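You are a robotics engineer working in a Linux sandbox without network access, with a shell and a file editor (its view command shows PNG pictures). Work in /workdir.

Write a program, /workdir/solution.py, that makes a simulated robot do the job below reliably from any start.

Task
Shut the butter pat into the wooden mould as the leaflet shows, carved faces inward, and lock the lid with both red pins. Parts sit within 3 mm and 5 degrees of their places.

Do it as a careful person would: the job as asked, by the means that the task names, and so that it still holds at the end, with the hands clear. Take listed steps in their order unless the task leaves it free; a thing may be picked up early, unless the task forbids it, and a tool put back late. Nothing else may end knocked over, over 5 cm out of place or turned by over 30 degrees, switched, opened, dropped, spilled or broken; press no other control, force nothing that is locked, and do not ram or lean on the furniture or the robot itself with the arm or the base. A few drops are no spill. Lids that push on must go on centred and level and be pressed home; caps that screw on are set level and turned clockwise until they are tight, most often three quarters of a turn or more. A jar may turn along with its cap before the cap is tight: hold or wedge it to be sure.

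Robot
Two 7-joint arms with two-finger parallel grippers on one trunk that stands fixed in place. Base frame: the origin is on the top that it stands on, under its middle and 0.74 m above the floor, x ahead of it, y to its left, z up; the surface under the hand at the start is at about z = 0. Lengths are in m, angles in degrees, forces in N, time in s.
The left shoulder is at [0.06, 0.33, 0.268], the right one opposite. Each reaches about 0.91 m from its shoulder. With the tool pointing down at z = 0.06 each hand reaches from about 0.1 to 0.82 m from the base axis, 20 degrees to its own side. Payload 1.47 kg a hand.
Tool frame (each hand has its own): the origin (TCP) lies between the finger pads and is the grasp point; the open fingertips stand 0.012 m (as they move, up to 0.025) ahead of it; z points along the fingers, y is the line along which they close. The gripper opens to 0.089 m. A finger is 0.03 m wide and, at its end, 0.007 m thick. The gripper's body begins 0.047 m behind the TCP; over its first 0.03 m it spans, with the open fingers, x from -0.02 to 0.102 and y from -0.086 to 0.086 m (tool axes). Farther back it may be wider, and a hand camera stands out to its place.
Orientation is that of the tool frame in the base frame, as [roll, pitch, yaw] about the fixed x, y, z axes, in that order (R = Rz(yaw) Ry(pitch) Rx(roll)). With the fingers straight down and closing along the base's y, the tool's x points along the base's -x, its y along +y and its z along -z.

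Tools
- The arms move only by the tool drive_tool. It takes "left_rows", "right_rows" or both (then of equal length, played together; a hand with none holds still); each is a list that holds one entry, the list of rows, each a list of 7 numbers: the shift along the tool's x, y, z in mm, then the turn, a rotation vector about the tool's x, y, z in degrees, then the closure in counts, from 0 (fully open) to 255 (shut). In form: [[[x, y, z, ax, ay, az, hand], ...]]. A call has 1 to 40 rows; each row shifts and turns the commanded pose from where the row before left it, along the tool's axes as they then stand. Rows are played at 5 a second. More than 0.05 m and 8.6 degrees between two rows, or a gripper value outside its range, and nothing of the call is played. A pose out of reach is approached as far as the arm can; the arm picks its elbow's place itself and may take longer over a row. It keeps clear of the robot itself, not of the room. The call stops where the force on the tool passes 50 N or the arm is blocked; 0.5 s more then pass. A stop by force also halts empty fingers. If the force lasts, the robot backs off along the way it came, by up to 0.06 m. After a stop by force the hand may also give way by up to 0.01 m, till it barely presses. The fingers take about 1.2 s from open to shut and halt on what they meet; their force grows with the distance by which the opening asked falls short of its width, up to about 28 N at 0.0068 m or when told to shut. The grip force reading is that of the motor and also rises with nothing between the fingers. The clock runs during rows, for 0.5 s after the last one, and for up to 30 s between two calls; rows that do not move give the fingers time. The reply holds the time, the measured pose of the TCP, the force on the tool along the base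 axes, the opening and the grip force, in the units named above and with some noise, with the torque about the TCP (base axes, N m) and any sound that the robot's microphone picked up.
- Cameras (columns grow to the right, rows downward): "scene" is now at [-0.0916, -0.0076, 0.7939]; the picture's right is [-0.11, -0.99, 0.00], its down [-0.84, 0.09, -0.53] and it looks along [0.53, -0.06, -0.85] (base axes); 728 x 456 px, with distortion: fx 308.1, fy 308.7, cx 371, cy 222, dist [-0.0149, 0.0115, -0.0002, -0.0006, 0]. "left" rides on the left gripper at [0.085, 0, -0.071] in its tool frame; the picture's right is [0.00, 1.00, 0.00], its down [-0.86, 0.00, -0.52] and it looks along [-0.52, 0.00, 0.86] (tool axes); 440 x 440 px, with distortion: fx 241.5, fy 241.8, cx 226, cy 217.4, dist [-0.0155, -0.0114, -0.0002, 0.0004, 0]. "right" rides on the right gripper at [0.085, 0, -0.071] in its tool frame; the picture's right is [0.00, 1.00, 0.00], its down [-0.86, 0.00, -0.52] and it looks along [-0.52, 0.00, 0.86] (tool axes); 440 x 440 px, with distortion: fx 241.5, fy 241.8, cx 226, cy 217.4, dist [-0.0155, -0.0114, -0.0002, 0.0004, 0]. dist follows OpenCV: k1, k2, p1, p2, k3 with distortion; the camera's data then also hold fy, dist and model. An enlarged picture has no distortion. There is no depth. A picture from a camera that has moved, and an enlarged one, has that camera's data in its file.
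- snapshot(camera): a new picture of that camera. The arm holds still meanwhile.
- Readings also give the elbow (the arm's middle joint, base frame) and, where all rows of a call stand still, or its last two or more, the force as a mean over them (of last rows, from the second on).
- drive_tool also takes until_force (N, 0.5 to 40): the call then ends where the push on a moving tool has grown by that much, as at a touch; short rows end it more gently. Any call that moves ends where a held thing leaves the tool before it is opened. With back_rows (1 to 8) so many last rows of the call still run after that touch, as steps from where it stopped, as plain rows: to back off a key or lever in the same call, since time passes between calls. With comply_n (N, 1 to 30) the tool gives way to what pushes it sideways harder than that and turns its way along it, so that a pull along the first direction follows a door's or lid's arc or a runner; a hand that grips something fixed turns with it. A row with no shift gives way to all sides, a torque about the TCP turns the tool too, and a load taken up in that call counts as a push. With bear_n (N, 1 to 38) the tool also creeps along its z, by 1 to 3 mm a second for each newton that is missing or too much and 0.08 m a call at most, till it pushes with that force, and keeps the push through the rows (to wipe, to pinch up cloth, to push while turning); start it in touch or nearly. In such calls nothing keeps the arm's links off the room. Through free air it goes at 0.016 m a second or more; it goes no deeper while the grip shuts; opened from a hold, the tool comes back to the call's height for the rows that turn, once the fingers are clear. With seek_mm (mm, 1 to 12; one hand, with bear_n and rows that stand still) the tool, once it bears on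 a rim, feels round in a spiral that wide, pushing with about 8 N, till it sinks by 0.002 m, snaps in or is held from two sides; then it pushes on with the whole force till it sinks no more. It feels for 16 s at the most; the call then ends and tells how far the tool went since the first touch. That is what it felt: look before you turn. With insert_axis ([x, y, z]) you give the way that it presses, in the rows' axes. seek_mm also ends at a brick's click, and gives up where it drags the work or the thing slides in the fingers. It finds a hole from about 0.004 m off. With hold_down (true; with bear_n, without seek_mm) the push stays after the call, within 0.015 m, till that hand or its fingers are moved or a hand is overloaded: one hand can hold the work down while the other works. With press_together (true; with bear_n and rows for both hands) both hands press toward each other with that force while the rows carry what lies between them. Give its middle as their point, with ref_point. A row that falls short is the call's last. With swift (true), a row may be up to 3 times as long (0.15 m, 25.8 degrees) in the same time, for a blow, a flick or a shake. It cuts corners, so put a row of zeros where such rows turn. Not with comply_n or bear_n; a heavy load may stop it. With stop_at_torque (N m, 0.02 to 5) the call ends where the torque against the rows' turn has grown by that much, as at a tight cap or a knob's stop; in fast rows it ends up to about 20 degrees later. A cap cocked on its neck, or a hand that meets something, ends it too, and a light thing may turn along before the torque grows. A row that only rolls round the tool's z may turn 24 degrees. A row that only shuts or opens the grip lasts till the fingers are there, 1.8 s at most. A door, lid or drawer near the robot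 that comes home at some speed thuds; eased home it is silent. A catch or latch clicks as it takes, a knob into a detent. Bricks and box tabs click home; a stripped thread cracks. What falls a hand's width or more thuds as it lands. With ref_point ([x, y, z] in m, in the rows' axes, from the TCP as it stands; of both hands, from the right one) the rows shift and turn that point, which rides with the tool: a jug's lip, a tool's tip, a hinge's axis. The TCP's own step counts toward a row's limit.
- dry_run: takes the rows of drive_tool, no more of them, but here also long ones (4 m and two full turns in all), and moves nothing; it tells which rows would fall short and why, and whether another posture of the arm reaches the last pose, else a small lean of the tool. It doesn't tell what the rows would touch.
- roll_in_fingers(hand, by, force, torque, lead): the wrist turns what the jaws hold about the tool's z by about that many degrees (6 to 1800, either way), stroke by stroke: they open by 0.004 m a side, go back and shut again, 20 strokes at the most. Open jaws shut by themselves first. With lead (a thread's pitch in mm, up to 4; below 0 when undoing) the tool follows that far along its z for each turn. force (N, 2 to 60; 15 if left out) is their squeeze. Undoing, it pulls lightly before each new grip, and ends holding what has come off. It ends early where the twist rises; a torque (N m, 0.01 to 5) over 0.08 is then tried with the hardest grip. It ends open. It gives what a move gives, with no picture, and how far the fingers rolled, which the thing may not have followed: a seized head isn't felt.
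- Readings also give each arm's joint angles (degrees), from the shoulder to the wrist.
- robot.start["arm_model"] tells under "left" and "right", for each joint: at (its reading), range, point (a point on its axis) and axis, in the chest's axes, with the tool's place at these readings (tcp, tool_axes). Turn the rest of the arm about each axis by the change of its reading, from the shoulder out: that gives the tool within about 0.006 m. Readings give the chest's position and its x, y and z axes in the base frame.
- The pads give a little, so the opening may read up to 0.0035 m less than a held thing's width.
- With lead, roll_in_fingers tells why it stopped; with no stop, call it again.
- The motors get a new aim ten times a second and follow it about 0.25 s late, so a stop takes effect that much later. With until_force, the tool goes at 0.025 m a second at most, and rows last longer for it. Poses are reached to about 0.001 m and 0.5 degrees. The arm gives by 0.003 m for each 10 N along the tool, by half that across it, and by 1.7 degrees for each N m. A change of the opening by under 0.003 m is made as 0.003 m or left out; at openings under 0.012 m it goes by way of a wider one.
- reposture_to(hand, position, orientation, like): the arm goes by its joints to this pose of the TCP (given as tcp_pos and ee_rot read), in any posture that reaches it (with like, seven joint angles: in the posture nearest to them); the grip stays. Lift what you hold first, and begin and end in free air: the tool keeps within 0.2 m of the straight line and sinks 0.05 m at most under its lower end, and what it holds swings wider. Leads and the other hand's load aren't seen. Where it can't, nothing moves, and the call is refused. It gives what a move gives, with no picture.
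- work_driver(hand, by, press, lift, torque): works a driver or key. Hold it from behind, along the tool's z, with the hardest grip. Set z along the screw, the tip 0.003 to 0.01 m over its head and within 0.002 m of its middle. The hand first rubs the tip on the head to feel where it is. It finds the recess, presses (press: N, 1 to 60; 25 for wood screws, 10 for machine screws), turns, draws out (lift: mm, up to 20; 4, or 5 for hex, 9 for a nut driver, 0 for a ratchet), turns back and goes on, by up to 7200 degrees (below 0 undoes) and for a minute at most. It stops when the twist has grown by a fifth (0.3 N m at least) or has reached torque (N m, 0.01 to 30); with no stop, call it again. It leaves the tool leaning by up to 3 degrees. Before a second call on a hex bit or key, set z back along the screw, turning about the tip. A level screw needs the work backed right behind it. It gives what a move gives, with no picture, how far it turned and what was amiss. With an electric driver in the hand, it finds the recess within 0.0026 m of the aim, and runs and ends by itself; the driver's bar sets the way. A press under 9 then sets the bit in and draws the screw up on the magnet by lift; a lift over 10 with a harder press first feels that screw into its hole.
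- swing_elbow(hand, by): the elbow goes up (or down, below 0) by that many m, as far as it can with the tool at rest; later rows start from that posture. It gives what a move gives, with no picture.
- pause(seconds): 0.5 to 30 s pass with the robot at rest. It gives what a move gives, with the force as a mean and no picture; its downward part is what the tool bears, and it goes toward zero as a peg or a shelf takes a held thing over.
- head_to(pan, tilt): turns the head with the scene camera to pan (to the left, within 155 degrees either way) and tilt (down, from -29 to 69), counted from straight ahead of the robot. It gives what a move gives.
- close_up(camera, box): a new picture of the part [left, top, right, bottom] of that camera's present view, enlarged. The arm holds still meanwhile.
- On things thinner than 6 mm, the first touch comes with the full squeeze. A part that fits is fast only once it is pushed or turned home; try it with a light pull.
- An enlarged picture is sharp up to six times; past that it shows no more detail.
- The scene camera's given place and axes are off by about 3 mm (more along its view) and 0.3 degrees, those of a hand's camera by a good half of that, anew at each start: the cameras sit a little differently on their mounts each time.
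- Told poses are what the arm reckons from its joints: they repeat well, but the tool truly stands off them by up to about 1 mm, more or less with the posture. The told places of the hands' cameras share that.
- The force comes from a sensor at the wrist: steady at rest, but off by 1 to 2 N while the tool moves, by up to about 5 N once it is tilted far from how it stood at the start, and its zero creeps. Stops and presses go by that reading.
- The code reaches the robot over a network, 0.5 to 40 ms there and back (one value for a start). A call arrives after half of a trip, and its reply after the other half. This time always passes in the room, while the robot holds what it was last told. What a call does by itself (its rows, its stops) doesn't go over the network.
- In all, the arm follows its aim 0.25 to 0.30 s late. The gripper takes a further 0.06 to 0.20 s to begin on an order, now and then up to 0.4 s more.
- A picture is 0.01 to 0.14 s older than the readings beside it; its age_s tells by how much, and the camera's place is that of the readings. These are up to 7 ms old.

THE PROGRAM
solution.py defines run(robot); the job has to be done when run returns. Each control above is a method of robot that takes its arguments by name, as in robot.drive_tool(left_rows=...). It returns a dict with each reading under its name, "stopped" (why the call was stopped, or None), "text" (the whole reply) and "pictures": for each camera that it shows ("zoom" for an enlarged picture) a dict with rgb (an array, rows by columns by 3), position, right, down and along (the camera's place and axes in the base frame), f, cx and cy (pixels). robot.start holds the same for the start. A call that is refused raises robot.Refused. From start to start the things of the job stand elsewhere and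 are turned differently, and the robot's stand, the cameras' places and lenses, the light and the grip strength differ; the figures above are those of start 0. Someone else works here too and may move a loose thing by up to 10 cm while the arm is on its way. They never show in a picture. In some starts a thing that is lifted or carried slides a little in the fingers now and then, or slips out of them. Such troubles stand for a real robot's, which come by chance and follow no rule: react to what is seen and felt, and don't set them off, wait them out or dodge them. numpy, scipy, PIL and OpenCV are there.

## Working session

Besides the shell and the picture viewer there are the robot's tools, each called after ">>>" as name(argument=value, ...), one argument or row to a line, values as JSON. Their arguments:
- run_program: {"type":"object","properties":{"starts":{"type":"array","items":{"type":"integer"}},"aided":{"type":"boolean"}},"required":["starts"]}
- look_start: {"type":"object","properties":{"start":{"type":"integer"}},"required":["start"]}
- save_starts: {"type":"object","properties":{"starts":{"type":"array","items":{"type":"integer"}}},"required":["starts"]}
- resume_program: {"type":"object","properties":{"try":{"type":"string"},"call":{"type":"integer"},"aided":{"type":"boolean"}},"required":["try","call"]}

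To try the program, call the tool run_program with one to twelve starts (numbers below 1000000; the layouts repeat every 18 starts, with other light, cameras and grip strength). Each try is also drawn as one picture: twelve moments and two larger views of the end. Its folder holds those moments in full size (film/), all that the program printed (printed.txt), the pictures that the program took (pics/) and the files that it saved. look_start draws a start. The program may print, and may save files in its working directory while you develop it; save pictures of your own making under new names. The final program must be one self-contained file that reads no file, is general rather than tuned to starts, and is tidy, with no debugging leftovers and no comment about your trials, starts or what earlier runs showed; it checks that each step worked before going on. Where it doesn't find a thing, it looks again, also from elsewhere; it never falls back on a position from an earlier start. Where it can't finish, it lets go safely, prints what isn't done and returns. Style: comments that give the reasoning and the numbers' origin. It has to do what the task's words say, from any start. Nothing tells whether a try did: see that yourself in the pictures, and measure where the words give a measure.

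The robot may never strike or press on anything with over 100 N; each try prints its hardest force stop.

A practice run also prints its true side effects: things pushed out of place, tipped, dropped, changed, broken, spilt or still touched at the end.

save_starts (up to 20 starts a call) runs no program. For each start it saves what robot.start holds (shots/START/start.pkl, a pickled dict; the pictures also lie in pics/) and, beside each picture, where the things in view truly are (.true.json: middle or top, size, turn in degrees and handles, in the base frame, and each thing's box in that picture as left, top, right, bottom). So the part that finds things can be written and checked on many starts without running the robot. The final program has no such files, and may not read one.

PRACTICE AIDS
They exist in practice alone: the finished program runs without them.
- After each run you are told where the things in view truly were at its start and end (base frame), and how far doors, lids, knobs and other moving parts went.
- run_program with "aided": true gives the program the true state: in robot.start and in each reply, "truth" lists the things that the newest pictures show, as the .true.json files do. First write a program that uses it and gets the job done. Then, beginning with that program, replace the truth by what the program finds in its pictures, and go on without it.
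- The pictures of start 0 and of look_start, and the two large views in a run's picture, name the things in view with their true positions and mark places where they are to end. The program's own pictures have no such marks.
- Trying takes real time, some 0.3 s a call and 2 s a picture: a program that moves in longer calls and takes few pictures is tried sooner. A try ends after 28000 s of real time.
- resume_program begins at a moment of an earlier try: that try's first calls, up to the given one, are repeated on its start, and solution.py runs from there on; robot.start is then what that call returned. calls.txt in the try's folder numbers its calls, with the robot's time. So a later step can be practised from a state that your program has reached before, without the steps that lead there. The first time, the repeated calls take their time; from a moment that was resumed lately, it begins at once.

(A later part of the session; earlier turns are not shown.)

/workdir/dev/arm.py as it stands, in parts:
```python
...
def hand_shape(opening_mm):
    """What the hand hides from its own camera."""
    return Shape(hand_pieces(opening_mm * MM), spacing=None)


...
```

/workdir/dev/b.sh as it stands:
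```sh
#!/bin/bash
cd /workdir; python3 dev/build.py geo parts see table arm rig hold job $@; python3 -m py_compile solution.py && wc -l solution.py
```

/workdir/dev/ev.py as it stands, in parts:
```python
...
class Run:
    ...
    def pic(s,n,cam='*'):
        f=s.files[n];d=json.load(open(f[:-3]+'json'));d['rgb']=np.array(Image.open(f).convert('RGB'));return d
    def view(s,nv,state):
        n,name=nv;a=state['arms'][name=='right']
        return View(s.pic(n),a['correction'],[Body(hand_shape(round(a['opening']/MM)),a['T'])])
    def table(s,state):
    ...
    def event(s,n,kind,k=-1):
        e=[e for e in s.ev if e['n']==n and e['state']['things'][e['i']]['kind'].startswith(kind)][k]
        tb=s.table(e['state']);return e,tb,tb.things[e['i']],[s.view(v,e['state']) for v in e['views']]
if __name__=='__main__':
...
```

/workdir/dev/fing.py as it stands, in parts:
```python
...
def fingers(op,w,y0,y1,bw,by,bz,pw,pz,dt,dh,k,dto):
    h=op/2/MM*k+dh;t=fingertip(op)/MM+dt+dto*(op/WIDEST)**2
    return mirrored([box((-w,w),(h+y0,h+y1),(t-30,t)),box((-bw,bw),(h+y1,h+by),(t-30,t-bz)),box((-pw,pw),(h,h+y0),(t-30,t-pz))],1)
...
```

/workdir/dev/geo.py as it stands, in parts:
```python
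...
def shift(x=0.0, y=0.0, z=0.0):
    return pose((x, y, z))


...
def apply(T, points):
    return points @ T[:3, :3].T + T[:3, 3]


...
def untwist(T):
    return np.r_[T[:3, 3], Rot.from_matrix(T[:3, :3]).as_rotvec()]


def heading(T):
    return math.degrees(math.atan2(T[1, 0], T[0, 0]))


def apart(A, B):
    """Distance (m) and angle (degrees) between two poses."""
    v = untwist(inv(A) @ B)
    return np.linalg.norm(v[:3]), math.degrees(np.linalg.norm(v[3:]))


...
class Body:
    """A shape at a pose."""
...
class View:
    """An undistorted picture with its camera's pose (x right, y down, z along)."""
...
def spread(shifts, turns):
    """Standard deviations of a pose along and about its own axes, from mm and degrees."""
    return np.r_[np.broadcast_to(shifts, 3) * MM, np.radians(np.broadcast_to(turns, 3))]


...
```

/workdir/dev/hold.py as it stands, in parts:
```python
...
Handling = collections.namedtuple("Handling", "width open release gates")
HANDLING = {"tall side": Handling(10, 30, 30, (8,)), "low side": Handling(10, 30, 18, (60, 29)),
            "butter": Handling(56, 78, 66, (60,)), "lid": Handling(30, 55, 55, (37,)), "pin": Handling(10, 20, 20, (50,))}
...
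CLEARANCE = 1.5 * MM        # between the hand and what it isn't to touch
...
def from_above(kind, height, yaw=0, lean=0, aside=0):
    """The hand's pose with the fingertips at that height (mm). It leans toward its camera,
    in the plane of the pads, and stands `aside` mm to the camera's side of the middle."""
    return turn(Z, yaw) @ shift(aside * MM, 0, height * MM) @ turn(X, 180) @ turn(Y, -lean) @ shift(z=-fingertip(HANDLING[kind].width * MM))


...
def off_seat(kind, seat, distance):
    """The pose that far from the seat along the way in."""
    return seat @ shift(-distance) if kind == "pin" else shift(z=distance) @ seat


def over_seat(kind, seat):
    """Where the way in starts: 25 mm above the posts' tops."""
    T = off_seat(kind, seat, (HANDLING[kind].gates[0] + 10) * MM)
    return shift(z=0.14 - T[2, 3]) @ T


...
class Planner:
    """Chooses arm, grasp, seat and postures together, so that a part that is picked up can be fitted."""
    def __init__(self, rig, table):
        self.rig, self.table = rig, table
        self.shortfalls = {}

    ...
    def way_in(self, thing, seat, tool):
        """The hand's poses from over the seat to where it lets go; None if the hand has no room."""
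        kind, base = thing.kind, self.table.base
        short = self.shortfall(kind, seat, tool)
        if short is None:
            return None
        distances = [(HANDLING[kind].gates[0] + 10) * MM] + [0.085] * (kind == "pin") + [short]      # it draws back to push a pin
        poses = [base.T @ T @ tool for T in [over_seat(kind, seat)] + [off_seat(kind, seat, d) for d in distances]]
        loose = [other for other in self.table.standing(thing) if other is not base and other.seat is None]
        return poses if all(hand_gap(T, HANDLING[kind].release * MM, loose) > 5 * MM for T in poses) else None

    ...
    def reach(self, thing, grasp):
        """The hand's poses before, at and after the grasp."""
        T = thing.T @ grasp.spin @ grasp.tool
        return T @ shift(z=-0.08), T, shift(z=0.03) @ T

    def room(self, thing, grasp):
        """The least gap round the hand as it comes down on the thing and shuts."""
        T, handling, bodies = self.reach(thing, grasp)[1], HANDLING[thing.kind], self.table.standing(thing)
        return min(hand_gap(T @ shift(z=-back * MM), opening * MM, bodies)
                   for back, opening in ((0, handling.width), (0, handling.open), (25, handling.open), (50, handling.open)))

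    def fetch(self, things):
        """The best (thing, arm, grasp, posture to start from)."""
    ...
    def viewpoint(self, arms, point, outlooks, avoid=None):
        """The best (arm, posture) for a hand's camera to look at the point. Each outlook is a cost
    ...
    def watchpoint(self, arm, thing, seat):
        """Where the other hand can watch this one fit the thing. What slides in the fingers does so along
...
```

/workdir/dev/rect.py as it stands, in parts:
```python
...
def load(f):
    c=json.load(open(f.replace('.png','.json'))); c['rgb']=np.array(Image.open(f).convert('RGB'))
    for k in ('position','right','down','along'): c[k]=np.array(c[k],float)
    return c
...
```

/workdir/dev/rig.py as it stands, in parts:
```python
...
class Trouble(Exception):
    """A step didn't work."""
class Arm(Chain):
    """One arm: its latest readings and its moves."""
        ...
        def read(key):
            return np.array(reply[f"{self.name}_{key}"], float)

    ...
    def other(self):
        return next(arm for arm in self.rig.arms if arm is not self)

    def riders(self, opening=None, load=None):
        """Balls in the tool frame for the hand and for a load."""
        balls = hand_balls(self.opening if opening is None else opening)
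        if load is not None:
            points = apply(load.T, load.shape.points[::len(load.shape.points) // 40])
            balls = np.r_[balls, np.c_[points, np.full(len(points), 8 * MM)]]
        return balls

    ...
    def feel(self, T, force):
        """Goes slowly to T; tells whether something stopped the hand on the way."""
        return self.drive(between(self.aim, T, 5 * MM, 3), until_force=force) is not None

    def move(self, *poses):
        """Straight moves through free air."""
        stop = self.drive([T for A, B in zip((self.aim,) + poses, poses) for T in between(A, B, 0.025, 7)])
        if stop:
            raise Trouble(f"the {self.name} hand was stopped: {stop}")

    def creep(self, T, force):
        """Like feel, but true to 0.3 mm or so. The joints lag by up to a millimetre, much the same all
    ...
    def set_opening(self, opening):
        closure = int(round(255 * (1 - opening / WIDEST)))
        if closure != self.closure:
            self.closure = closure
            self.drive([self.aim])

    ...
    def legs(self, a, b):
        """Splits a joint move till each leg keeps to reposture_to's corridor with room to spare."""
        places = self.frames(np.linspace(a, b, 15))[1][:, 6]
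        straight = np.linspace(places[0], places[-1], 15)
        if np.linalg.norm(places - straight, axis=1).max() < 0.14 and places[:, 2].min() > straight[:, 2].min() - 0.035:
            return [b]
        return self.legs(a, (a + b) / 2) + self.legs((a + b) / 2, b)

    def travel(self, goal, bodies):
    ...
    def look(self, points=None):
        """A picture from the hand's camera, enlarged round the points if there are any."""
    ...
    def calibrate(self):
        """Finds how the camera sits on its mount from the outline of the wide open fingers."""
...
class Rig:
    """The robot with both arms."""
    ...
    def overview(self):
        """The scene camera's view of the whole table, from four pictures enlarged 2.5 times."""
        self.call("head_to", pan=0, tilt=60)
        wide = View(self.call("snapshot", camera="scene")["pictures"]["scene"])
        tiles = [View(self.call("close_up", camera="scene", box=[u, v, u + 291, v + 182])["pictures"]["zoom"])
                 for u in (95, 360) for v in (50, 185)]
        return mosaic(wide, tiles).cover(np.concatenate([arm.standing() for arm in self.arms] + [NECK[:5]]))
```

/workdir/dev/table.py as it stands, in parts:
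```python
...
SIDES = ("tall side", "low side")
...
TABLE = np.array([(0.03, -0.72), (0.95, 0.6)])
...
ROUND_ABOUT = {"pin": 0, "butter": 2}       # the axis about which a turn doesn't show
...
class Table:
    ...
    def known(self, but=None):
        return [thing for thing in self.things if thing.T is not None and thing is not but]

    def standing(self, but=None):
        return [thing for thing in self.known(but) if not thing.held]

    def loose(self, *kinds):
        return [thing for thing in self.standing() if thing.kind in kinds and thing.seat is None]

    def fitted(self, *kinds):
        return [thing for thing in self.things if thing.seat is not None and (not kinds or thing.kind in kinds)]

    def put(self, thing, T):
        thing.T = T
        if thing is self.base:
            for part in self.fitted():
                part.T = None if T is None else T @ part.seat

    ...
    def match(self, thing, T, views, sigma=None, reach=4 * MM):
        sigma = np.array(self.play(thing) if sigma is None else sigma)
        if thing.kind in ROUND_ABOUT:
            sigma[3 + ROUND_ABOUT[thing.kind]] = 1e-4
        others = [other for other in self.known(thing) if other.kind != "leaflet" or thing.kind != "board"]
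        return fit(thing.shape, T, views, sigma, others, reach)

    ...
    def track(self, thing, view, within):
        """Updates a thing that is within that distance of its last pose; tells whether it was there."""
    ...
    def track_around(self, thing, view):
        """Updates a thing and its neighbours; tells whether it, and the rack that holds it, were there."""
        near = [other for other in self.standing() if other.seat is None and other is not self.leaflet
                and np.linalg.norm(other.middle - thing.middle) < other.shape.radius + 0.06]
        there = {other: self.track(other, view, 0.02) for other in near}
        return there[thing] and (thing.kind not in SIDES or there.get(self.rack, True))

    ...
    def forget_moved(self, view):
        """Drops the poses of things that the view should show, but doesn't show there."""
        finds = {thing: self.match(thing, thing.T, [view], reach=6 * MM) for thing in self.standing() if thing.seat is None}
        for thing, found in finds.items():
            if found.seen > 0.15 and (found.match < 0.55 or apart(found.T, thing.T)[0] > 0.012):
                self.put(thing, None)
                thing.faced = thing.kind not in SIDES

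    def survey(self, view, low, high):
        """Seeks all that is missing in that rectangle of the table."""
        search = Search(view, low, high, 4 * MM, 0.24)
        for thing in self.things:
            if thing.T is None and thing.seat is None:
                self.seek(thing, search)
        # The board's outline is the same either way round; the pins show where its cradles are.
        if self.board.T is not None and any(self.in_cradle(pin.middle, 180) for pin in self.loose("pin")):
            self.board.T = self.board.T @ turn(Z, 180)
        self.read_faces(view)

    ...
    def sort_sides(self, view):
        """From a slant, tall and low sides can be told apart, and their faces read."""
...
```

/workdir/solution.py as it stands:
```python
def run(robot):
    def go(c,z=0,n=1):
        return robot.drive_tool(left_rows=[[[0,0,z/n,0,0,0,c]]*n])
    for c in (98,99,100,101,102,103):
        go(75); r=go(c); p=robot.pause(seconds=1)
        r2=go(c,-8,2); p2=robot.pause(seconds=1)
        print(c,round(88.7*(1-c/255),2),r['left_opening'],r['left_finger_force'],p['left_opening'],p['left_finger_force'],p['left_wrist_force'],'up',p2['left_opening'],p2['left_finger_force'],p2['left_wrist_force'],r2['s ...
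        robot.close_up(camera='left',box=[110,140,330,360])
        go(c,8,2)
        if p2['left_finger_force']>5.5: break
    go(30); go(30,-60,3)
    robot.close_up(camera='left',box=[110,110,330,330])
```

```bash
cd /workdir/dev; cp job.py job_v1.py; cat > job.py <<'EOF'
from hold import *


# ---------------------------------------------------------------------------------------------
# Getting about and finding things
# ---------------------------------------------------------------------------------------------

class Scout:
    def __init__(self, rig, table, planner):
        self.rig, self.table, self.planner = rig, table, planner

    def go(self, arm, posture):
        """Moves one arm; the other gets out of the way first."""
        for mover, goal in ((arm.other, PARKED), (arm, posture)):
            mover.travel(goal, self.table.standing())

    def park(self):
        for arm in sorted(self.rig.arms, key=lambda arm: (arm.load is not None, abs(arm.q - PARKED).max())):
            arm.travel(PARKED, self.table.standing())

    def survey(self):
        """Seeks anew, with the scene camera, whatever isn't where it was."""
        self.park()
        view = self.rig.overview()
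        self.table.forget_moved(view)
        self.table.survey(view, *TABLE)
        places = np.concatenate([thing.corners for thing in self.table.standing()] + [[arm.shoulder for arm in self.rig.arms]])
        self.rig.area = places[:, :2].min(0) - 0.05, places[:, :2].max(0) + 0.05

    def inspect(self, point, azimuths, slants, distance):
        """Brings an empty hand's camera to look at the point; gives that arm, or None if none gets there."""
        outlooks = [(k / 2, azimuth, slant, distance) for azimuth in azimuths for k, slant in enumerate(slants)]
        found = self.planner.viewpoint([arm for arm in self.rig.arms if arm.load is None], point, outlooks)
        if found is None:
            return None
        self.go(*found)
        return found[0]

    def search(self, kind):
        """Looks for a thing that the scene camera doesn't show: from close by, round the board and the rack first."""
        table = self.table
        spots = [thing.middle for thing in (table.board, table.rack, table.base) if thing.T is not None]
        grid = [np.array([x, y, 0]) for x, y in itertools.product(*(np.arange(low + 0.1, high, 0.25) for low, high in TABLE.T))]
        for spot in spots + sorted(grid, key=lambda p: min((np.linalg.norm(p - s) for s in spots), default=0)):
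            arm = self.inspect(spot, range(0, 360, 45), (15, 30, 45), 0.36)
            if arm:
                table.survey(arm.look(), spot[:2] - 0.22, spot[:2] + 0.22)
            if table.loose(kind):
                return
        raise Trouble(f"the {kind} is nowhere to be seen")

    def read_faces(self, side):
        """Looks at a side's faces; from 42 degrees off plumb on, its neighbour in the rack hides the flower."""
        for azimuths in ((90, 270), (90,), (270,)):
            arm = self.inspect(side.middle, heading(side.T) + np.array(azimuths), (35, 28, 42), 0.27)
            if arm:
                self.table.sort_sides(arm.look(np.concatenate([thing.corners for thing in self.table.loose(*SIDES)])))
            if side.faced:
                return
        raise Trouble(f"the carved face of a {side.kind} can't be told")

    def find(self, kind):
        """The loose things of that kind, once at least one is known."""
        for seek in (self.survey, lambda: self.search(kind)):
            if not self.table.loose(kind):
                seek()
        while unread := [side for side in self.table.loose(kind) if not side.faced]:
            self.read_faces(unread[0])
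        return self.table.loose(kind)


# ---------------------------------------------------------------------------------------------
# Fitting one part
# ---------------------------------------------------------------------------------------------

TOUCH = 3.5         # N: just above the 2 N by which the force reading is off in a move
# The butter's 56 mm and the pads give by 1 mm for each 2.2 N from 54.9 mm on. This grips with some
# 3 N: enough for its weight of 1 N, and well under the 7 N that leave a dent.
BUTTER_GRIP = 53.2 * MM
# Where to aim (mm, across the way in) when a part that looks well aimed still catches: the joints' play is 0.6 mm.
NUDGES = np.array([(0, 0), (0, 0), (0.7, 0), (-0.7, 0), (0, 0.7), (0, -0.7), (0.9, 0.9), (-0.9, -0.9), (0.9, -0.9), (-0.9, 0.9)]) * MM


class Fitting:
    """One go at taking a part of some kind and fitting it."""

    def __init__(self, scout, kind):
        self.scout, self.rig, self.table, self.planner = scout, scout.rig, scout.table, scout.planner
        self.kind, self.handling, self.base = kind, HANDLING[kind], scout.table.base
        self.thing = self.arm = self.watcher = self.seat = self.home = None

    def run(self):
        self.pick(self.approach())
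        self.bring()
        self.insert()
        self.release()
        if self.kind == "pin":
            self.push_pin()
        self.withdraw()
        self.check()

    # ----- taking it

    def approach(self):
        """Brings a hand over a part, which its camera then shows to lie just below. Gives the grasp."""
        table = self.table
        for _ in range(4):
            self.scout.find("base")
            thing, arm, grasp, posture = self.planner.fetch(self.scout.find(self.kind))
            self.thing, self.arm, planned = thing, arm, thing.T
            if not arm.calibrated:
                arm.calibrate()
            arm.set_opening(self.handling.open * MM)
            self.scout.go(arm, posture)
            if not table.track_around(thing, arm.look()):
                self.scout.survey()
                continue
            table.track(thing, arm.look(thing.corners), 0.02)
            if apart(planned, thing.T)[0] < 0.025 and self.planner.room(thing, grasp) > CLEARANCE / 2:
                return grasp
        raise Trouble(f"the {self.kind} isn't where it was seen")

    def pick(self, grasp):
        thing, arm = self.thing, self.arm
        before, at, after = self.planner.reach(thing, grasp)
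        arm.move(before @ shift(z=0.025))
        if arm.feel(at, TOUCH + 1):
            raise Trouble(f"the hand met something over the {self.kind}")
        arm.set_opening(BUTTER_GRIP if self.kind == "butter" else 0)
        if not self.holds():
            raise Trouble(f"the fingers missed the {self.kind}")
        self.home = thing.T @ grasp.spin
        thing.held, arm.load = True, Body(thing.shape, inv(grasp.tool))
        self.step(after, 15)

    def holds(self):
        asked = WIDEST * (1 - self.arm.closure / 255)
        return self.arm.opening > asked + 0.5 * MM and abs(self.arm.opening - self.handling.width * MM) < 4 * MM

    def step(self, T, force=TOUCH, creep=False):
        """A slow move with the part in the hand; tells whether it was stopped."""
        stopped = self.arm.creep(T, force) if creep else self.arm.feel(T, force)
        if not self.holds():
            raise Trouble(f"the {self.kind} has slipped out")
        return stopped

    def bring(self):
        """Carries the part over a free seat, and has the other hand watch it there."""
        arm, base = self.arm, self.base
        for _ in range(4):
            delivery = self.planner.delivery(arm, self.thing, inv(arm.load.T), arm.aim, arm.q[None], np.zeros(1))
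            if delivery is None:
                raise Trouble(f"the {arm.name} hand can't take the {self.kind} to its place")
            if isinstance(delivery.route, list):
                arm.other.travel(PARKED, self.table.standing())
                arm.move(*delivery.route)
            else:
                self.withdraw()
                self.scout.go(arm, delivery.route)
            self.thing.T, planned, view = arm.T @ arm.load.T, base.T, arm.look()
            if not (self.table.track(base, view, 0.02) or self.table.track(base, view, 0.12)):
                self.scout.survey()
                self.scout.find("base")
            elif apart(planned, base.T)[0] < 0.02:
                self.seat = delivery.seat
                watch = self.planner.watchpoint(arm, self.thing, self.seat)
                if watch:
                    self.watcher = watch[0]
                    self.watcher.travel(watch[1], self.table.standing())
                return
        raise Trouble("the base isn't where it was seen")

    # ----- measuring it against the base

    def views(self, close):
        """Pictures of the part and the base together, so that the cameras' errors cancel; the
        watcher's comes last. `close` adds enlarged ones of the part's ends."""
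        table, base, thing, arm = self.table, self.base, self.thing, self.arm
        both = np.r_[base.corners, thing.corners]
        views = [arm.look(both)]
        if not table.track(base, views[0], 0.02):
            raise Trouble("the base isn't where it was seen")
        if close:
            corners = thing.shape.corners
            ends = [corners] if self.kind in ROUND_ABOUT else [corners[side * corners[:, 0] > corners[:, 0].max() - 0.022] for side in (1, -1)]
            ahead = shift(*(0.012 * self.way)) @ thing.T
            views += [arm.look(np.r_[apply(thing.T, end), apply(ahead, end)]) for end in ends]
            table.put(base, table.match(base, base.T, views, reach=1.5 * MM).T)
        if self.watcher:
            view = self.watcher.look(both)
            found = table.match(base, base.T, [view], spread(4, (0.3, 0.3, 1)), 7 * MM)
            if found.match > 0.55:
                view.T = base.T @ inv(found.T) @ view.T
                views.append(view)
        return views

    def measure(self, views, sigma, offsets):
        """Updates the part's pose; if it isn't about where it was, it is sought at those offsets."""
        def merit(found):
            return (found.match + found.proof) / 2

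        thing, wide = self.thing, views[:1] + views[1:][-1:]
        found = self.table.match(thing, thing.T, wide, sigma, 3 * MM)
        if merit(found) < 0.8:
            found = max([found] + [self.table.match(thing, shift(*offset) @ thing.T, wide, sigma) for offset in offsets], key=merit)
        found = self.table.match(thing, found.T, views, sigma, 1.5 * MM)
        if merit(found) < 0.5:
            raise Trouble(f"the {self.kind} isn't where it should be")
        thing.T = found.T

    def sight(self, close=True):
        """Measures how the part lies in the fingers. The pads hold it centred and square
        between them, if it is flat; along them it may have slid and turned."""
        arm = self.arm
        self.thing.T = arm.T @ arm.load.T
        play = spread((4, 1, 4), (0.7, 4, 0.7) if self.kind in SIDES else (2, 4, 3)).reshape(2, 3)
        slides = [arm.T[:3, :3] @ np.array([x, 0, z]) * MM for x in (-12, -6, 0, 6, 12) for z in (-6, 0, 6, 12)]
        self.measure(self.views(close), np.sqrt(play ** 2 @ arm.load.T[:3, :3] ** 2).ravel(), slides)
        arm.load.T = inv(arm.T) @ self.thing.T

    @property
    def way(self):
        """The direction in which the part goes in."""
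        return (self.base.T @ self.seat)[:3, 0] if self.kind == "pin" else -self.base.T[:3, 2]

    def left(self):
        """How far the part still has to go."""
        T = self.arm.T @ self.arm.load.T if self.thing.held else self.thing.T
        return (self.base.T @ self.seat - T)[:3, 3] @ self.way

    # ----- putting it in

    def hand(self, distance, nudge=(0, 0)):
        """The hand's pose that puts the part that far from its seat."""
        seat = self.seat @ (shift(0, *nudge) if self.kind == "pin" else shift(*nudge))
        return self.base.T @ off_seat(self.kind, seat, distance) @ inv(self.arm.load.T)

    def onward(self, distance):
        return shift(*(distance * self.way)) @ self.arm.aim

    def shortfall(self):
        short = self.planner.shortfall(self.kind, self.seat, inv(self.arm.load.T))
        if short is None or short > self.handling.gates[-1] * MM * (0.7 if self.kind == "pin" else 0.6):
            raise Trouble(f"the {self.kind} has slid too far in the fingers")
        return short

    def pass_gate(self, gate):
        """Takes aim just before the part meets an edge, and creeps 5 mm past it."""
        for nudge in NUDGES:
            self.step(self.hand(gate + 10 * MM))
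            self.sight()
            self.step(self.hand(gate + 7 * MM, nudge))
            if not self.step(self.hand(max(self.shortfall(), gate - 5 * MM), nudge), creep=True):
                return
            self.step(self.onward(-4 * MM), 15)
        raise Trouble(f"the {self.kind} keeps catching on an edge")

    def insert(self):
        gates = np.array(self.handling.gates) * MM
        self.sight(close=False)
        self.step(self.base.T @ over_seat(self.kind, self.seat) @ inv(self.arm.load.T))
        for force in (TOUCH + 1, TOUCH + 4, TOUCH + 8):
            for gate in gates:
                self.pass_gate(gate)
            short = self.shortfall()
            self.step(self.onward(self.left() - (short or -1.5 * MM)), force)       # aimed past the seat, it ends with a touch
            self.sight()
            if self.left() < self.shortfall() + 2 * MM:
                if self.kind == "butter":       # nothing guides it, so it is centred once more
                    self.step(self.hand(self.shortfall()))
                return
            gates = gates[-1:]
            self.step(self.onward(self.left() - gates[0] - 5 * MM), 15)
        raise Trouble(f"the {self.kind} doesn't go in")

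    def release(self):
        thing, arm = self.thing, self.arm
        thing.T = arm.T @ arm.load.T if self.kind == "pin" else self.base.T @ self.seat
        arm.set_opening(self.handling.release * MM)
        thing.held, arm.load = False, None

    def push_pin(self):
        """Pushes the pin home with the edge of the shut fingers. Its tail sags till the ear bears it, so
        the fingers rise as they push: dragged downward, it would jam in the hole like a drawer."""
        arm, pin = self.arm, self.thing
        tool = from_above("pin", -6)

        def hand(back, below):
            return self.base.T @ self.seat @ shift(-(35 + 15.5 + back) * MM, 0, -below * MM) @ tool

        arm.feel(hand(39, 0), TOUCH)
        arm.set_opening(0)
        arm.feel(hand(37, 9), TOUCH)
        arm.feel(hand(6, 1), TOUCH)
        for force in (TOUCH, TOUCH + 1, TOUCH + 3, TOUCH + 6):
            pin.T = self.base.T @ self.seat @ shift((inv(self.base.T @ self.seat) @ arm.T)[0, 3] + 50.5 * MM)
            self.measure(self.views(True), spread((4, 1, 1.5), 3), [d * MM * self.way for d in (-6, -3, 3, 6)])
            if self.left() < 1 * MM:
                break
            arm.creep(self.onward(self.left()), force)
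        arm.feel(self.onward(-5 * MM), TOUCH + 2)

    def withdraw(self):
        """Straight up, till the fingertips and what they hold are clear of the mould's 118 mm."""
        arm = self.arm
        lowest = apply(arm.T @ arm.load.T, arm.load.shape.corners)[:, 2].min() if arm.load else arm.T[2, 3] - 0.025
        if lowest < 0.14:
            arm.feel(shift(z=min(0.03, 0.14 - lowest)) @ arm.aim, 12)
            arm.feel(shift(z=max(0, 0.11 - lowest)) @ arm.aim, 12)

    def check(self):
        """The task allows 3 mm and 5 degrees; a part of that is kept for the measurement's error."""
        thing = self.thing
        self.measure(self.views(True), spread((3, 3, 2), 2), [np.array(d) * MM for d in itertools.product((-5, 0, 5), (-5, 0, 5), (0, 8))])
        distance, angle = apart(self.base.T @ self.seat @ shift(*thing.shape.middle), thing.T @ shift(*thing.shape.middle))
        if distance > 2.5 * MM or angle > 4:
            raise Trouble(f"the {self.kind} sits {distance / MM:.0f} mm and {angle:.0f} degrees off its place")
        thing.seat = inv(self.base.T) @ thing.T

    # ----- after a mishap

    def undo(self):
        """Leaves the hand empty and clear of everything."""
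        thing, arm = self.thing, self.arm
        if arm is None:
            return
        if thing.held and not self.holds():
            thing.held, thing.T, thing.faced, arm.load = False, None, self.kind not in SIDES, None
        if thing.held and self.kind == "pin" and self.seat is not None:
            arm.feel(self.onward(min(0, self.left() - 0.06)), 12)
        if not thing.held and self.holds():
            arm.set_opening(self.handling.release * MM)
        self.withdraw()
        if thing.held:
            self.put_back()

    def put_back(self):
        thing, arm, bodies = self.thing, self.arm, self.table.standing()
        at = self.home @ inv(arm.load.T)
        postures, costs = arm.postures([shift(z=0.08) @ at, at], arm.riders(), bodies)
        if len(postures):
            self.scout.go(arm, postures[costs.argmin()])
        arm.feel(shift(z=-0.2) @ arm.aim, TOUCH)
        thing.held, thing.T, arm.load = False, arm.T @ arm.load.T, None
        arm.set_opening(self.handling.open * MM)
        self.withdraw()


# ---------------------------------------------------------------------------------------------
# The job
# ---------------------------------------------------------------------------------------------

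ORDER = ("tall side", "tall side", "low side", "low side", "butter", "lid", "pin", "pin")      # as on the leaflet
GOES = 4            # at each part


def fit_part(scout, kind):
    for go in range(1, GOES + 1):
        fitting = Fitting(scout, kind)
        try:
            return fitting.run()
        except Trouble as trouble:
            print(f"! Go {go} at a {kind} failed: {trouble}")
            fitting.undo()
            if go == GOES:
                raise
            scout.survey()


def run(robot):
    rig, table = Rig(robot), Table()
    scout = Scout(rig, table, Planner(rig, table))
    try:
        for arm in rig.arms:        # above all that may stand on the table
            arm.move(shift(z=max(0, 0.37 - arm.T[2, 3])) @ arm.T)
            arm.calibrate()
            arm.set_opening(30 * MM)
        scout.survey()
        for kind in ORDER:
            fit_part(scout, kind)
        scout.park()
        print("Done: the mould is shut and locked.")
    except Trouble as trouble:
        print(f"Not done: {', '.join(ORDER[len(table.fitted()):])}; {trouble}.")
EOF
sed -i 's/\[0.085\] \* (kind == "pin")/[0.09] * (kind == "pin")/' hold.py
cat > dbg.py <<'EOF'
from job import *


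import os, pickle, time, traceback
np.set_printoptions(precision=2, suppress=True, linewidth=200)
_LOG = open("log.txt", "w"); _N = [0]; _EV = []; _JOB = []; _T0 = time.time(); _CLOCK = [0]; _TRUTH = {}; _FIT = [None]
_print = print
def _log(*a):
    _LOG.write(f"[{_N[0]} {_CLOCK[0]:.0f}s] " + " ".join(map(str, a)) + "\n"); _LOG.flush()
def print(*a):
    _log("PRINT", *a)
    if str(a[0]).startswith(("Not done", "!", "Done")): _print(f"[{_N[0]}]", *a)
def _p(T): return "None" if T is None else f"({T[0,3]*1e3:.1f},{T[1,3]*1e3:.1f},{T[2,3]*1e3:.1f} y{heading(T):.1f} t{math.degrees(math.acos(min(1,abs(T[2,2])))):.1f})"
def _v(T): return untwist(T) * [1e3, 1e3, 1e3, 57.3, 57.3, 57.3]
def _state():
    j = _JOB[0]; f = _FIT[0]
    return dict(things=[{k: v for k, v in vars(t).items() if k != "shape"} for t in j.table.things], area=j.rig.area,
                arms=[dict(T=a.T, q=a.q, aim=a.aim, opening=a.opening, closure=a.closure, correction=a.correction, calibrated=a.calibrated, lens=a.lens, load=a.load and a.load.T) for a in j.rig.arms],
                fitting=f and dict(kind=f.kind, thing=f.thing and j.table.things.index(f.thing), arm=f.arm and f.arm.name, watcher=f.watcher and f.watcher.name, seat=f.seat, home=f.home))
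_call = Rig.call
def _logged_call(self, control, **k):
    try: r = _call(self, control, **k)
    except Trouble as e:
        _log("REFUSED", e); raise
    _N[0] += 1; _CLOCK[0] = r.get("clock", _CLOCK[0])
    if r.get("truth"): _TRUTH[_N[0]] = r["truth"]
    name = k.get("hand") or k.get("camera") or ("left" if "left_rows" in k else "right")
    a = next((a for a in self.arms if a.name == name), None)
    if control in ("drive_tool", "reposture_to", "pause"):
        rows = k.get(name + "_rows", [[]])[0]
        _log("   ", control[:5], name[0], len(rows), _p(a.T), f"F{a.force} o{a.opening*1e3:.1f} g{a.squeeze}", r["stopped"] or "")
        extra = [l for l in r["text"].split("\n") if not l.startswith(("left_", "right_", "clock", "chest", "head", "truth"))]
        if extra: _log("    TEXT", " | ".join(extra)[:300])
    return r
Rig.call = _logged_call
_match = Table.match
def _logged_match(self, thing, T, views, *a, **k):
    f = _match(self, thing, T, views, *a, **k)
    _EV.append(dict(n=_N[0], views=[getattr(v, "n", None) for v in views], viewT=[v.T for v in views], i=self.things.index(thing), T0=T, T=f.T, match=f.match, seen=f.seen, args=(a, k), state=_state()))
    if getattr(views[0], "n", None): _log("     fit", thing.kind, len(views), f"m{f.match:.2f} p{f.proof:.2f} s{f.seen:.2f}", _p(f.T), _v(inv(T) @ f.T))
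    return f
Table.match = _logged_match
_look = Arm.look
def _logged_look(self, *a):
    v = _look(self, *a); v.n = (_N[0], self.name); return v
Arm.look = _logged_look
def _wrap(name, f):
    def g(self, *a, **k):
        if isinstance(self, Fitting): _FIT[0] = self
        _log("==", name, getattr(self, "kind", ""), *[getattr(x, "kind", getattr(x, "name", x if isinstance(x, (str, bool, float)) else "")) for x in a])
        _STATES[_N[0], name] = _state(); before = isinstance(self, Fitting) and self.arm and self.arm.load and self.arm.load.T
        try: r = f(self, *a, **k)
        except Trouble as e:
            _log("TROUBLE in", name, e); raise
        if name in ("survey", "search", "read_faces"):
            for t in self.table.things: _log("     ", t.kind, _p(t.T), "" if t.faced else "unfaced", "" if t.seat is None else "fitted")
        if name == "sight": _log("  slid", _v(inv(before) @ self.arm.load.T), "off seat", _v(inv(self.base.T @ self.seat) @ self.thing.T), f"m{_EV[-1]['match']:.2f}")
        if name in ("check",) or name == "measure" and not self.thing.held: _log("  off seat", _v(inv(self.base.T @ self.seat) @ self.thing.T), f"m{_EV[-1]['match']:.2f}")
        return r
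    return g
_STATES = {}
for _c in (Scout, Fitting):
    for _name, _f in list(vars(_c).items()):
        if callable(_f) and not _name.startswith("_") and _name not in ("holds", "step", "left", "hand", "onward", "shortfall", "views", "go", "find", "park"): setattr(_c, _name, _wrap(_name, _f))
_init = Scout.__init__
def _job_init(self, *a):
    _init(self, *a); _JOB.append(self)
Scout.__init__ = _job_init
_run = run
def run(robot):
    try: _run(robot)
    except Exception:
        _log(traceback.format_exc()); _print(traceback.format_exc()[-600:])
    finally:
        _log("real time", time.time() - _T0, "cpu", time.process_time())
        pickle.dump(dict(events=_EV, states=_STATES, truth=_TRUTH, last=_state(), start={k: v for k, v in robot.start.items()}), open("log.pkl", "wb"))
EOF
python3 - <<'EOF'
s=open('/workdir/dev/ev.py').read()
s=s.replace("return View(s.pic(n),a['correction'],[Body(hand_shape(round(a['opening']/MM)),a['T'])])","return View(s.pic(n),a['correction'],[Body(hand_shape(round(a['opening']/MM)),a['T']) for a in state['arms']])")
s=s.replace("tb=s.table(e['state']);return e,tb,tb.things[e['i']],[s.view(v,e['state']) for v in e['views']]","tb=s.table(e['state']);vs=[s.view(v,e['state']) for v in e['views']]\n        for v,T in zip(vs,e['viewT']): v.T=T\n        return e,tb,tb.things[e['i']],vs")
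open('/workdir/dev/ev.py','w').write(s)
EOF
./b.sh dbg; python3 -m pyflakes ../solution.py 2>&1 | head
```

```text
1851 solution.py
python3.13: No module named pyflakes
```

>>> run_program(
  starts=[0,2,3,5],
  aided=true,
)

```text
start 0: the program ran to its end; ended at 700 s after 467 calls; force stops 0; side effects: none; picture: runs/010_start0/film.png
truly, at the start (base frame, m): butter mould base middle [0.451, -0.088, 0.058], turned 64.0 degrees; tall carved side middle [0.163, 0.06, 0.044], turned 6.0 degrees; low carved side middle [0.169, 0.001, 0.04], turned 6.0 degrees; tall carved side middle [0.175, -0.059, 0.044], turned 6.0 degrees; low carved side middle [0.181, -0.119, 0.04], turned 6.0 degrees; butter pat middle [0.741, -0.209, 0.023], turned 172.0 degrees; mould lid middle [0.704, 0.033, 0.035], turned -161.0 degrees; locking pin middle [0.76, -0.09, 0.027], turned 0.0 degrees; locking pin middle [0.825, -0.09, 0.027], turned 0.0 degrees; slotted rack middle [0.172, -0.029, 0.011], turned 6.0 degrees
truly, at the end (base frame, m): butter mould base middle [0.451, -0.088, 0.058], turned 64.0 degrees; tall carved side middle [0.487, -0.105, 0.044], turned -116.0 degrees; low carved side middle [0.468, -0.052, 0.048], turned -26.0 degrees; tall carved side middle [0.415, -0.071, 0.044], turned 64.0 degrees; low carved side middle [0.434, -0.124, 0.048], turned 155.0 degrees; butter pat middle [0.453, -0.088, 0.041], turned 145.0 degrees; mould lid middle [0.704, 0.033, 0.035], turned -161.0 degrees; locking pin middle [0.76, -0.09, 0.027], turned 0.0 degrees; locking pin middle [0.825, -0.09, 0.027], turned 0.0 degrees; thermos pump button middle [0.48, 0.71, 0.304], slid to -0.0 (shut 0.0, open 0.026); pump thermos lid middle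 [0.48, 0.709, 0.275], turned to 0.0 degrees (shut 0.0, open 100.0); pump thermos middle [0.48, 0.709, 0.135], turned 0.0 degrees; dinner plate middle [0.22, 0.63, 0.021], turned -90.0 degrees
truly, parts that move: pump thermos lid turns from 0 (shut) to 100 (open) degrees: 0 at the start, 0 to 0 on the way, 0 at the end; thermos pump button slides from 0 (shut) to 26 (open) mm: -0 at the start, -0 to -0 on the way, -0 at the end
[189] ! Go 1 at a low side failed: the left hand was stopped: stopped in row 24 (left hand): the held thing left the tool; the commanded pose is now the measured one
[293] ! Go 1 at a butter failed: the butter sits 3 mm and 0 degrees off its place
[380] ! Go 2 at a butter failed: the base is nowhere to be seen
[458] ! Go 3 at a butter failed: the base is nowhere to be seen
[467] ! Go 4 at a butter failed: no hand can take the butter to its place
[467] Not done: butter, lid, pin, pin; no hand can take the butter to its place.

start 2: the program ran to its end; ended at 565 s after 422 calls; force stops 0; side effects: mould pin1 is still touched; picture: runs/010_start2/film.png
truly, at the start (base frame, m): butter mould base middle [0.245, 0.144, 0.058], turned 6.0 degrees; tall carved side middle [0.411, 0.366, 0.044], turned -102.0 degrees; low carved side middle [0.353, 0.378, 0.04], turned -102.0 degrees; tall carved side middle [0.294, 0.391, 0.044], turned -102.0 degrees; low carved side middle [0.235, 0.403, 0.04], turned -102.0 degrees; butter pat middle [0.188, -0.134, 0.033], turned -70.0 degrees; mould lid middle [0.358, -0.283, 0.035], turned -107.0 degrees; locking pin middle [0.229, -0.192, 0.027], turned -90.0 degrees; locking pin middle [0.229, -0.257, 0.027], turned -90.0 degrees; butter mould leaflet middle [0.572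, -0.184, 0.133], turned -91.0 degrees; slotted rack middle [0.323, 0.385, 0.011], turned -102.0 degrees; butter board middle [0.294, -0.171, 0.013], turned -90.0 degrees
truly, at the end (base frame, m): butter mould base middle [0.245, 0.147, 0.058], turned 7.0 degrees; tall carved side middle [0.25, 0.107, 0.044], turned -173.0 degrees; low carved side middle [0.285, 0.151, 0.048], turned -83.0 degrees; tall carved side middle [0.24, 0.186, 0.044], turned 7.0 degrees; low carved side middle [0.205, 0.141, 0.048], turned 97.0 degrees; mould lid middle [0.244, 0.148, 0.093], turned -173.0 degrees; locking pin middle [0.326, 0.127, 0.093], turned 5.0 degrees; locking pin middle [0.189, 0.849, 0.35], turned -15.0 degrees
truly, parts that move: thermos pump button slides from 0 (shut) to 26 (open) mm: -0 at the start, -0 to -0 on the way, -0 at the end; pump thermos lid turns from 0 (shut) to 100 (open) degrees: 0 at the start, 0 to 0 on the way, 0 at the end
[347] ! Go 1 at a pin failed: the base isn't where it was seen
[421] ! Go 2 at a pin failed: the base isn't where it was seen
[421] Not done: pin, pin; reposture_to was refused: it found no way there; nothing moved.

start 3: the program ran to its end; ended at 605 s after 440 calls; force stops 0; side effects: mould pin0 is still touched; picture: runs/010_start3/film.png
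truly, at the start (base frame, m): butter mould base middle [0.284, 0.156, 0.058], turned -174.0 degrees; tall carved side middle [0.41, 0.401, 0.044], turned -106.0 degrees; low carved side middle [0.352, 0.418, 0.04], turned -106.0 degrees; tall carved side middle [0.294, 0.435, 0.044], turned -106.0 degrees; low carved side middle [0.237, 0.452, 0.04], turned -106.0 degrees; butter pat middle [0.184, -0.123, 0.03], turned 154.0 degrees; mould lid middle [0.388, -0.282, 0.035], turned 67.0 degrees; locking pin middle [0.238, -0.235, 0.027], turned -105.0 degrees; locking pin middle [0.222, -0.298, 0.027], turned -105.0 degrees; slotted rack middle [0.323, 0.427, 0.011], turned -106.0 degrees; butter board middle [0.306, -0.232, 0.013], turned -105.0 degrees; butter mould leaflet middle [0.613, -0.278, 0.133], turned -85.0 degrees
truly, at the end (base frame, m): butter mould base middle [0.284, 0.156, 0.058], turned -174.0 degrees; tall carved side middle [0.288, 0.117, 0.044], turned -174.0 degrees; low carved side middle [0.245, 0.152, 0.048], turned 95.0 degrees; tall carved side middle [0.28, 0.196, 0.044], turned 6.0 degrees; low carved side middle [0.324, 0.16, 0.048], turned -84.0 degrees; mould lid middle [0.284, 0.157, 0.093], turned 6.0 degrees; locking pin middle [0.352, 0.743, 0.388], turned -3.0 degrees; locking pin middle [0.222, -0.298, 0.027], turned -105.0 degrees
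[190] ! Go 1 at a low side failed: no free way for the right arm
[287] ! Go 1 at a butter failed: the butter isn't where it should be
[366] ! Go 1 at a lid failed: the right hand was stopped: stopped in row 15 (right hand): the held thing left the tool; the commanded pose is now the measured one
[438] ! Go 1 at a pin failed: reposture_to was refused: it found no way there; nothing moved
[438] Not done: pin, pin; reposture_to was refused: it found no way there; nothing moved.

start 5: the program ran to its end; ended at 776 s after 488 calls; force stops 0; side effects: none; picture: runs/010_start5/film.png
truly, at the start (base frame, m): butter mould base middle [0.196, 0.143, 0.058], turned -67.0 degrees; tall carved side middle [0.414, 0.416, 0.044], turned -77.0 degrees; low carved side middle [0.356, 0.403, 0.04], turned -77.0 degrees; tall carved side middle [0.297, 0.389, 0.044], turned -77.0 degrees; low carved side middle [0.239, 0.376, 0.04], turned -77.0 degrees; butter pat middle [0.195, -0.111, 0.033], turned -100.0 degrees; mould lid middle [0.36, -0.294, 0.035], turned -88.0 degrees; locking pin middle [0.236, -0.209, 0.027], turned -85.0 degrees; locking pin middle [0.241, -0.274, 0.027], turned -85.0 degrees; slotted rack middle [0.327, 0.396, 0.011], turned -77.0 degrees; butter mould leaflet middle [0.607, -0.15, 0.133], turned -87.0 degrees; butter board middle [0.299, -0.184, 0.013], turned -85.0 degrees
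truly, at the end (base frame, m): butter mould base middle [0.195, 0.142, 0.058], turned -67.0 degrees; tall carved side middle [0.232, 0.158, 0.044], turned -67.0 degrees; low carved side middle [0.21, 0.105, 0.048], turned -157.0 degrees; tall carved side middle [0.158, 0.126, 0.044], turned 113.0 degrees; low carved side middle [0.18, 0.179, 0.048], turned 23.0 degrees; mould lid middle [0.195, 0.143, 0.093], turned -67.0 degrees; locking pin middle [0.236, -0.209, 0.027], turned -85.0 degrees; locking pin middle [0.241, -0.274, 0.027], turned -85.0 degrees
[294] ! Go 1 at a pin failed: no hand can take the pin to its place
[362] ! Go 2 at a pin failed: reposture_to was refused: it found no way there; nothing moved
[421] ! Go 3 at a pin failed: reposture_to was refused: it found no way there; nothing moved
[485] ! Go 4 at a pin failed: reposture_to was refused: it found no way there; nothing moved
[485] Not done: pin, pin; reposture_to was refused: it found no way there; nothing moved.
```

```bash
cd /workdir; cat > dev/lg.sh <<'EOF'
#!/bin/bash
# lg.sh run from to [all]
f=$(ls -d /workdir/runs/$1)/log.txt
awk -v a=$2 -v b=$3 '{n=substr($1,2)+0; if (n>=a && n<=b) print}' $f | if [ "$4" = all ]; then cat; elif [ "$4" = mov ]; then grep -v "   fit \|== measure"; else grep -v "   fit \|    drive\|    repos\|== measure\|== sight\|TEXT"; fi | cut -c1-190
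EOF
chmod +x dev/lg.sh; dev/lg.sh 010_start0 15 295
```

```text
[17 18s]       leaflet (770.6,247.5,0.2 y4.1 t0.1)  
[17 18s]       board (747.1,-31.6,1.0 y-0.2 t0.4)  
[17 18s]       rack (175.0,-33.3,0.8 y5.3 t0.1)  
[17 18s]       base (455.5,-93.0,1.6 y63.9 t0.3)  
[17 18s]       tall side (165.9,59.6,10.8 y5.5 t2.0) unfaced 
[17 18s]       tall side (171.6,-4.0,10.8 y5.5 t1.3) unfaced 
[17 18s]       low side (183.0,-123.1,11.0 y5.4 t0.6) unfaced 
[17 18s]       low side (180.9,-63.3,10.9 y5.3 t0.1) unfaced 
[17 18s]       lid (709.7,27.4,12.7 y18.7 t0.6)  
[17 18s]       butter (748.1,-215.8,1.0 y0.0 t2.3)  
[17 18s]       pin (839.2,-97.0,27.2 y89.4 t0.0)  
[17 18s]       pin (770.7,-96.1,27.0 y84.9 t0.1)  
[17 18s] == run tall side
[17 18s] == approach tall side
[17 18s] == read_faces  tall side
[17 18s] == inspect     0.27
[20 34s]       leaflet (770.6,247.5,0.2 y4.1 t0.1)  
[20 34s]       board (747.1,-31.6,1.0 y-0.2 t0.4)  
[20 34s]       rack (170.8,-28.7,-1.3 y5.9 t0.1)  
[20 34s]       base (455.5,-93.0,1.6 y63.9 t0.3)  
[20 34s]       tall side (161.7,60.8,8.2 y-174.1 t0.2)  
[20 34s]       tall side (177.0,-58.7,8.8 y5.9 t0.2) unfaced 
[20 34s]       low side (167.7,0.5,8.2 y-174.3 t0.4)  
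[20 34s]       low side (179.7,-118.4,9.0 y6.0 t0.7) unfaced 
[20 34s]       lid (709.7,27.4,12.7 y18.7 t0.6)  
[20 34s]       butter (748.1,-215.8,1.0 y0.0 t2.3)  
[20 34s]       pin (839.2,-97.0,27.2 y89.4 t0.0)  
[20 34s]       pin (770.7,-96.1,27.0 y84.9 t0.1)  
[20 34s] == read_faces  tall side
[20 34s] == inspect     0.27
[25 46s]       leaflet (770.6,247.5,0.2 y4.1 t0.1)  
[25 46s]       board (747.1,-31.6,1.0 y-0.2 t0.4)  
[25 46s]       rack (172.7,-29.3,-1.1 y5.7 t0.0)  
[25 46s]       base (455.5,-93.0,1.6 y63.9 t0.3)  
[25 46s]       tall side (161.7,60.8,8.2 y-174.1 t0.2)  
[25 46s]       tall side (175.7,-59.2,9.1 y-174.2 t0.1)  
[25 46s]       low side (167.7,0.5,8.2 y-174.3 t0.4)  
[25 46s]       low side (181.6,-119.0,9.1 y-174.3 t0.6)  
[25 46s]       lid (709.7,27.4,12.7 y18.7 t0.6)  
[25 46s]       butter (748.1,-215.8,1.0 y0.0 t2.3)  
[25 46s]       pin (839.2,-97.0,27.2 y89.4 t0.0)  
[25 46s]       pin (770.7,-96.1,27.0 y84.9 t0.1)  
[33 62s] == pick tall side 
[37 69s] == bring tall side
[43 82s] == insert tall side
[45 82s]   slid [-0.79 -1.92  1.4  -0.2  -0.13 -0.03] off seat [  2.43   5.37 133.75   0.33  -0.32  -0.08] m0.81
[46 85s] == pass_gate tall side 0.008
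[51 90s]   slid [ 0.03 -0.42 -0.93 -0.02  0.16 -0.23] off seat [-0.49 -0.25 15.87  0.09  0.3  -0.35] m0.86
[62 96s]   slid [ 0.33  0.63 -0.83 -0.02 -0.15  0.2 ] off seat [ 0.05  0.57 18.84  0.22  0.13  0.37] m0.85
[73 102s]   slid [-0.41 -0.4   0.86  0.07 -0.01 -0.11] off seat [-0.33  0.09  0.15 -0.34  0.07 -0.14] m0.77
[73 102s] == release tall side
[74 104s] == withdraw tall side
[76 109s] == check tall side
[80 109s]   off seat [-0.37  0.62  0.06  0.28 -0.13 -0.02] m0.85
[80 109s]   off seat [-0.37  0.62  0.06  0.28 -0.13 -0.02] m0.85
[80 109s] == run tall side
[80 109s] == approach tall side
[88 124s] == pick tall side 
[92 131s] == bring tall side
[97 144s] == insert tall side
[99 144s]   slid [ 0.31 -0.51 -4.05 -0.33  0.17  0.1 ] off seat [  0.26   1.65 126.28   0.03  -0.09   0.26] m0.82
[100 146s] == pass_gate tall side 0.008
[105 151s]   slid [ 0.25 -0.15 -0.33  0.26 -0.35 -0.05] off seat [ 0.68 -0.08 16.37  0.43 -0.34  0.11] m0.91
[116 157s]   slid [ 0.45  0.5   0.12  0.04 -0.27 -0.  ] off seat [ 0.99  0.29  0.03  0.12 -0.21 -0.06] m0.86
[116 157s] == release tall side
[117 159s] == withdraw tall side
[119 164s] == check tall side
[123 164s]   off seat [ 1.08  0.11 -0.35  0.13 -0.13 -0.21] m0.89
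[123 164s]   off seat [ 1.08  0.11 -0.35  0.13 -0.13 -0.21] m0.89
[123 164s] == run low side
[123 164s] == approach low side
[131 177s] == pick low side 
[135 184s] == bring low side
[141 197s] == insert low side
[143 197s]   slid [ 1.6  -1.14 -0.7   0.46  0.25  0.1 ] off seat [  0.79   0.06 120.95   0.69   0.53   0.25] m0.82
[144 199s] == pass_gate low side 0.06
[149 202s]   slid [-0.46 -0.41  0.36 -0.36 -0.01 -0.18] off seat [ 0.1  -0.06 69.3  -0.2   0.01 -0.28] m0.84
[155 208s] == pass_gate low side 0.029
[160 209s]   slid [-1.16 -0.01 -0.34  0.38  0.2  -0.05] off seat [ 0.42  0.25 38.53  0.68  0.15 -0.09] m0.77
[171 218s]   slid [ 1.    0.34 -0.09 -0.28  0.06  0.17] off seat [ 0.72 -0.27  0.08 -0.79 -0.02 -0.08] m0.80
[171 218s] == release low side
[172 222s] == withdraw low side
[174 226s] == check low side
[178 226s]   off seat [ 0.7  -0.18  0.03  0.21  0.13  0.21] m0.86
[178 226s]   off seat [ 0.7  -0.18  0.03  0.21  0.13  0.21] m0.86
[178 226s] == run low side
[178 226s] == approach low side
[184 236s] == pick low side 
[188 243s] == bring low side
[189 249s] TROUBLE in bring the left hand was stopped: stopped in row 24 (left hand): the held thing left the tool; the commanded pose is now the measured one
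[189 249s] TROUBLE in run the left hand was stopped: stopped in row 24 (left hand): the held thing left the tool; the commanded pose is now the measured one
[189 249s] PRINT ! Go 1 at a low side failed: the left hand was stopped: stopped in row 24 (left hand): the held thing left the tool; the commanded pose is now the measured one
[189 249s] == undo low side
[189 249s] == withdraw low side
[189 249s] == survey 
[197 254s]       leaflet (770.6,247.5,0.2 y4.1 t0.1)  
[197 254s]       board (747.1,-31.6,1.0 y-0.2 t0.4)  
[197 254s]       rack None  
[197 254s]       base (455.7,-92.9,1.0 y64.0 t0.1)  
[197 254s]       tall side (492.0,-109.4,10.7 y63.8 t0.1)  fitted
[197 254s]       tall side (420.5,-75.3,11.0 y-116.1 t0.4)  fitted
[197 254s]       low side (472.7,-56.5,19.0 y154.2 t0.3)  fitted
[197 254s]       low side (315.5,-114.1,9.8 y68.9 t0.7)  
[197 254s]       lid (709.7,27.4,12.7 y18.7 t0.6)  
[197 254s]       butter (748.1,-215.8,1.0 y0.0 t2.3)  
[197 254s]       pin (839.2,-97.0,27.2 y89.4 t0.0)  
[197 254s]       pin (770.7,-96.1,27.0 y84.9 t0.1)  
[197 254s] == run low side
[197 254s] == approach low side
[204 270s] == pick low side 
[208 278s] == bring low side
[213 291s] == insert low side
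[215 291s]   slid [ -6.66   0.93 -10.83  -0.49  -0.15   0.09] off seat [ -6.41  -0.55 111.18  -0.26  -0.08   0.11] m0.86
[216 294s] == pass_gate low side 0.06
[221 296s]   slid [ 0.45  0.29  0.57  0.53 -0.12  0.  ] off seat [ 0.12  0.56 69.97  0.61  0.04  0.13] m0.84
[227 304s] == pass_gate low side 0.029
[232 305s]   slid [ 0.29  0.57  0.28 -0.   -0.19 -0.22] off seat [-0.44  0.84 38.47  0.03  0.01 -0.12] m0.88
[243 312s]   slid [-0.05 -0.55 -0.2  -0.17  0.09  0.09] off seat [ 0.28 -0.57  0.36 -0.1  -0.17  0.4 ] m0.96
[243 312s] == release low side
[244 314s] == withdraw low side
[246 318s] == check low side
[250 318s]   off seat [ 0.32 -0.59  0.05 -0.14 -0.25  0.66] m0.91
[250 318s]   off seat [ 0.32 -0.59  0.05 -0.14 -0.25  0.66] m0.91
[250 318s] == run butter
[250 318s] == approach butter
[258 342s] == pick butter 
[262 351s] == bring butter
[269 365s] == insert butter
[271 365s]   slid [-0.4   1.37 -2.21  0.09  0.22 -0.  ] off seat [ -0.5    0.57 120.08   0.33   0.51  -0.36] m0.78
[272 368s] == pass_gate butter 0.06
[276 371s]   slid [-0.12  0.47  0.15  1.49  0.78  0.  ] off seat [ 0.17  0.65 69.77  1.46  0.56  0.18] m0.77
[286 378s]   slid [ 0.11 -0.11 -0.04 -1.55 -1.39 -0.01] off seat [-0.4  -0.49 28.61 -1.64 -1.07 -0.11] m0.95
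[287 379s] == release butter
[288 380s] == withdraw butter
[290 384s] == check butter
[293 384s]   off seat [ 1.42  0.71  1.98  0.31  0.07 -0.11] m0.94
[293 384s] TROUBLE in check the butter sits 3 mm and 0 degrees off its place
[293 384s] TROUBLE in run the butter sits 3 mm and 0 degrees off its place
[293 384s] PRINT ! Go 1 at a butter failed: the butter sits 3 mm and 0 degrees off its place
[293 384s] == undo butter
[293 384s] == withdraw butter
[295 387s] == survey 
```

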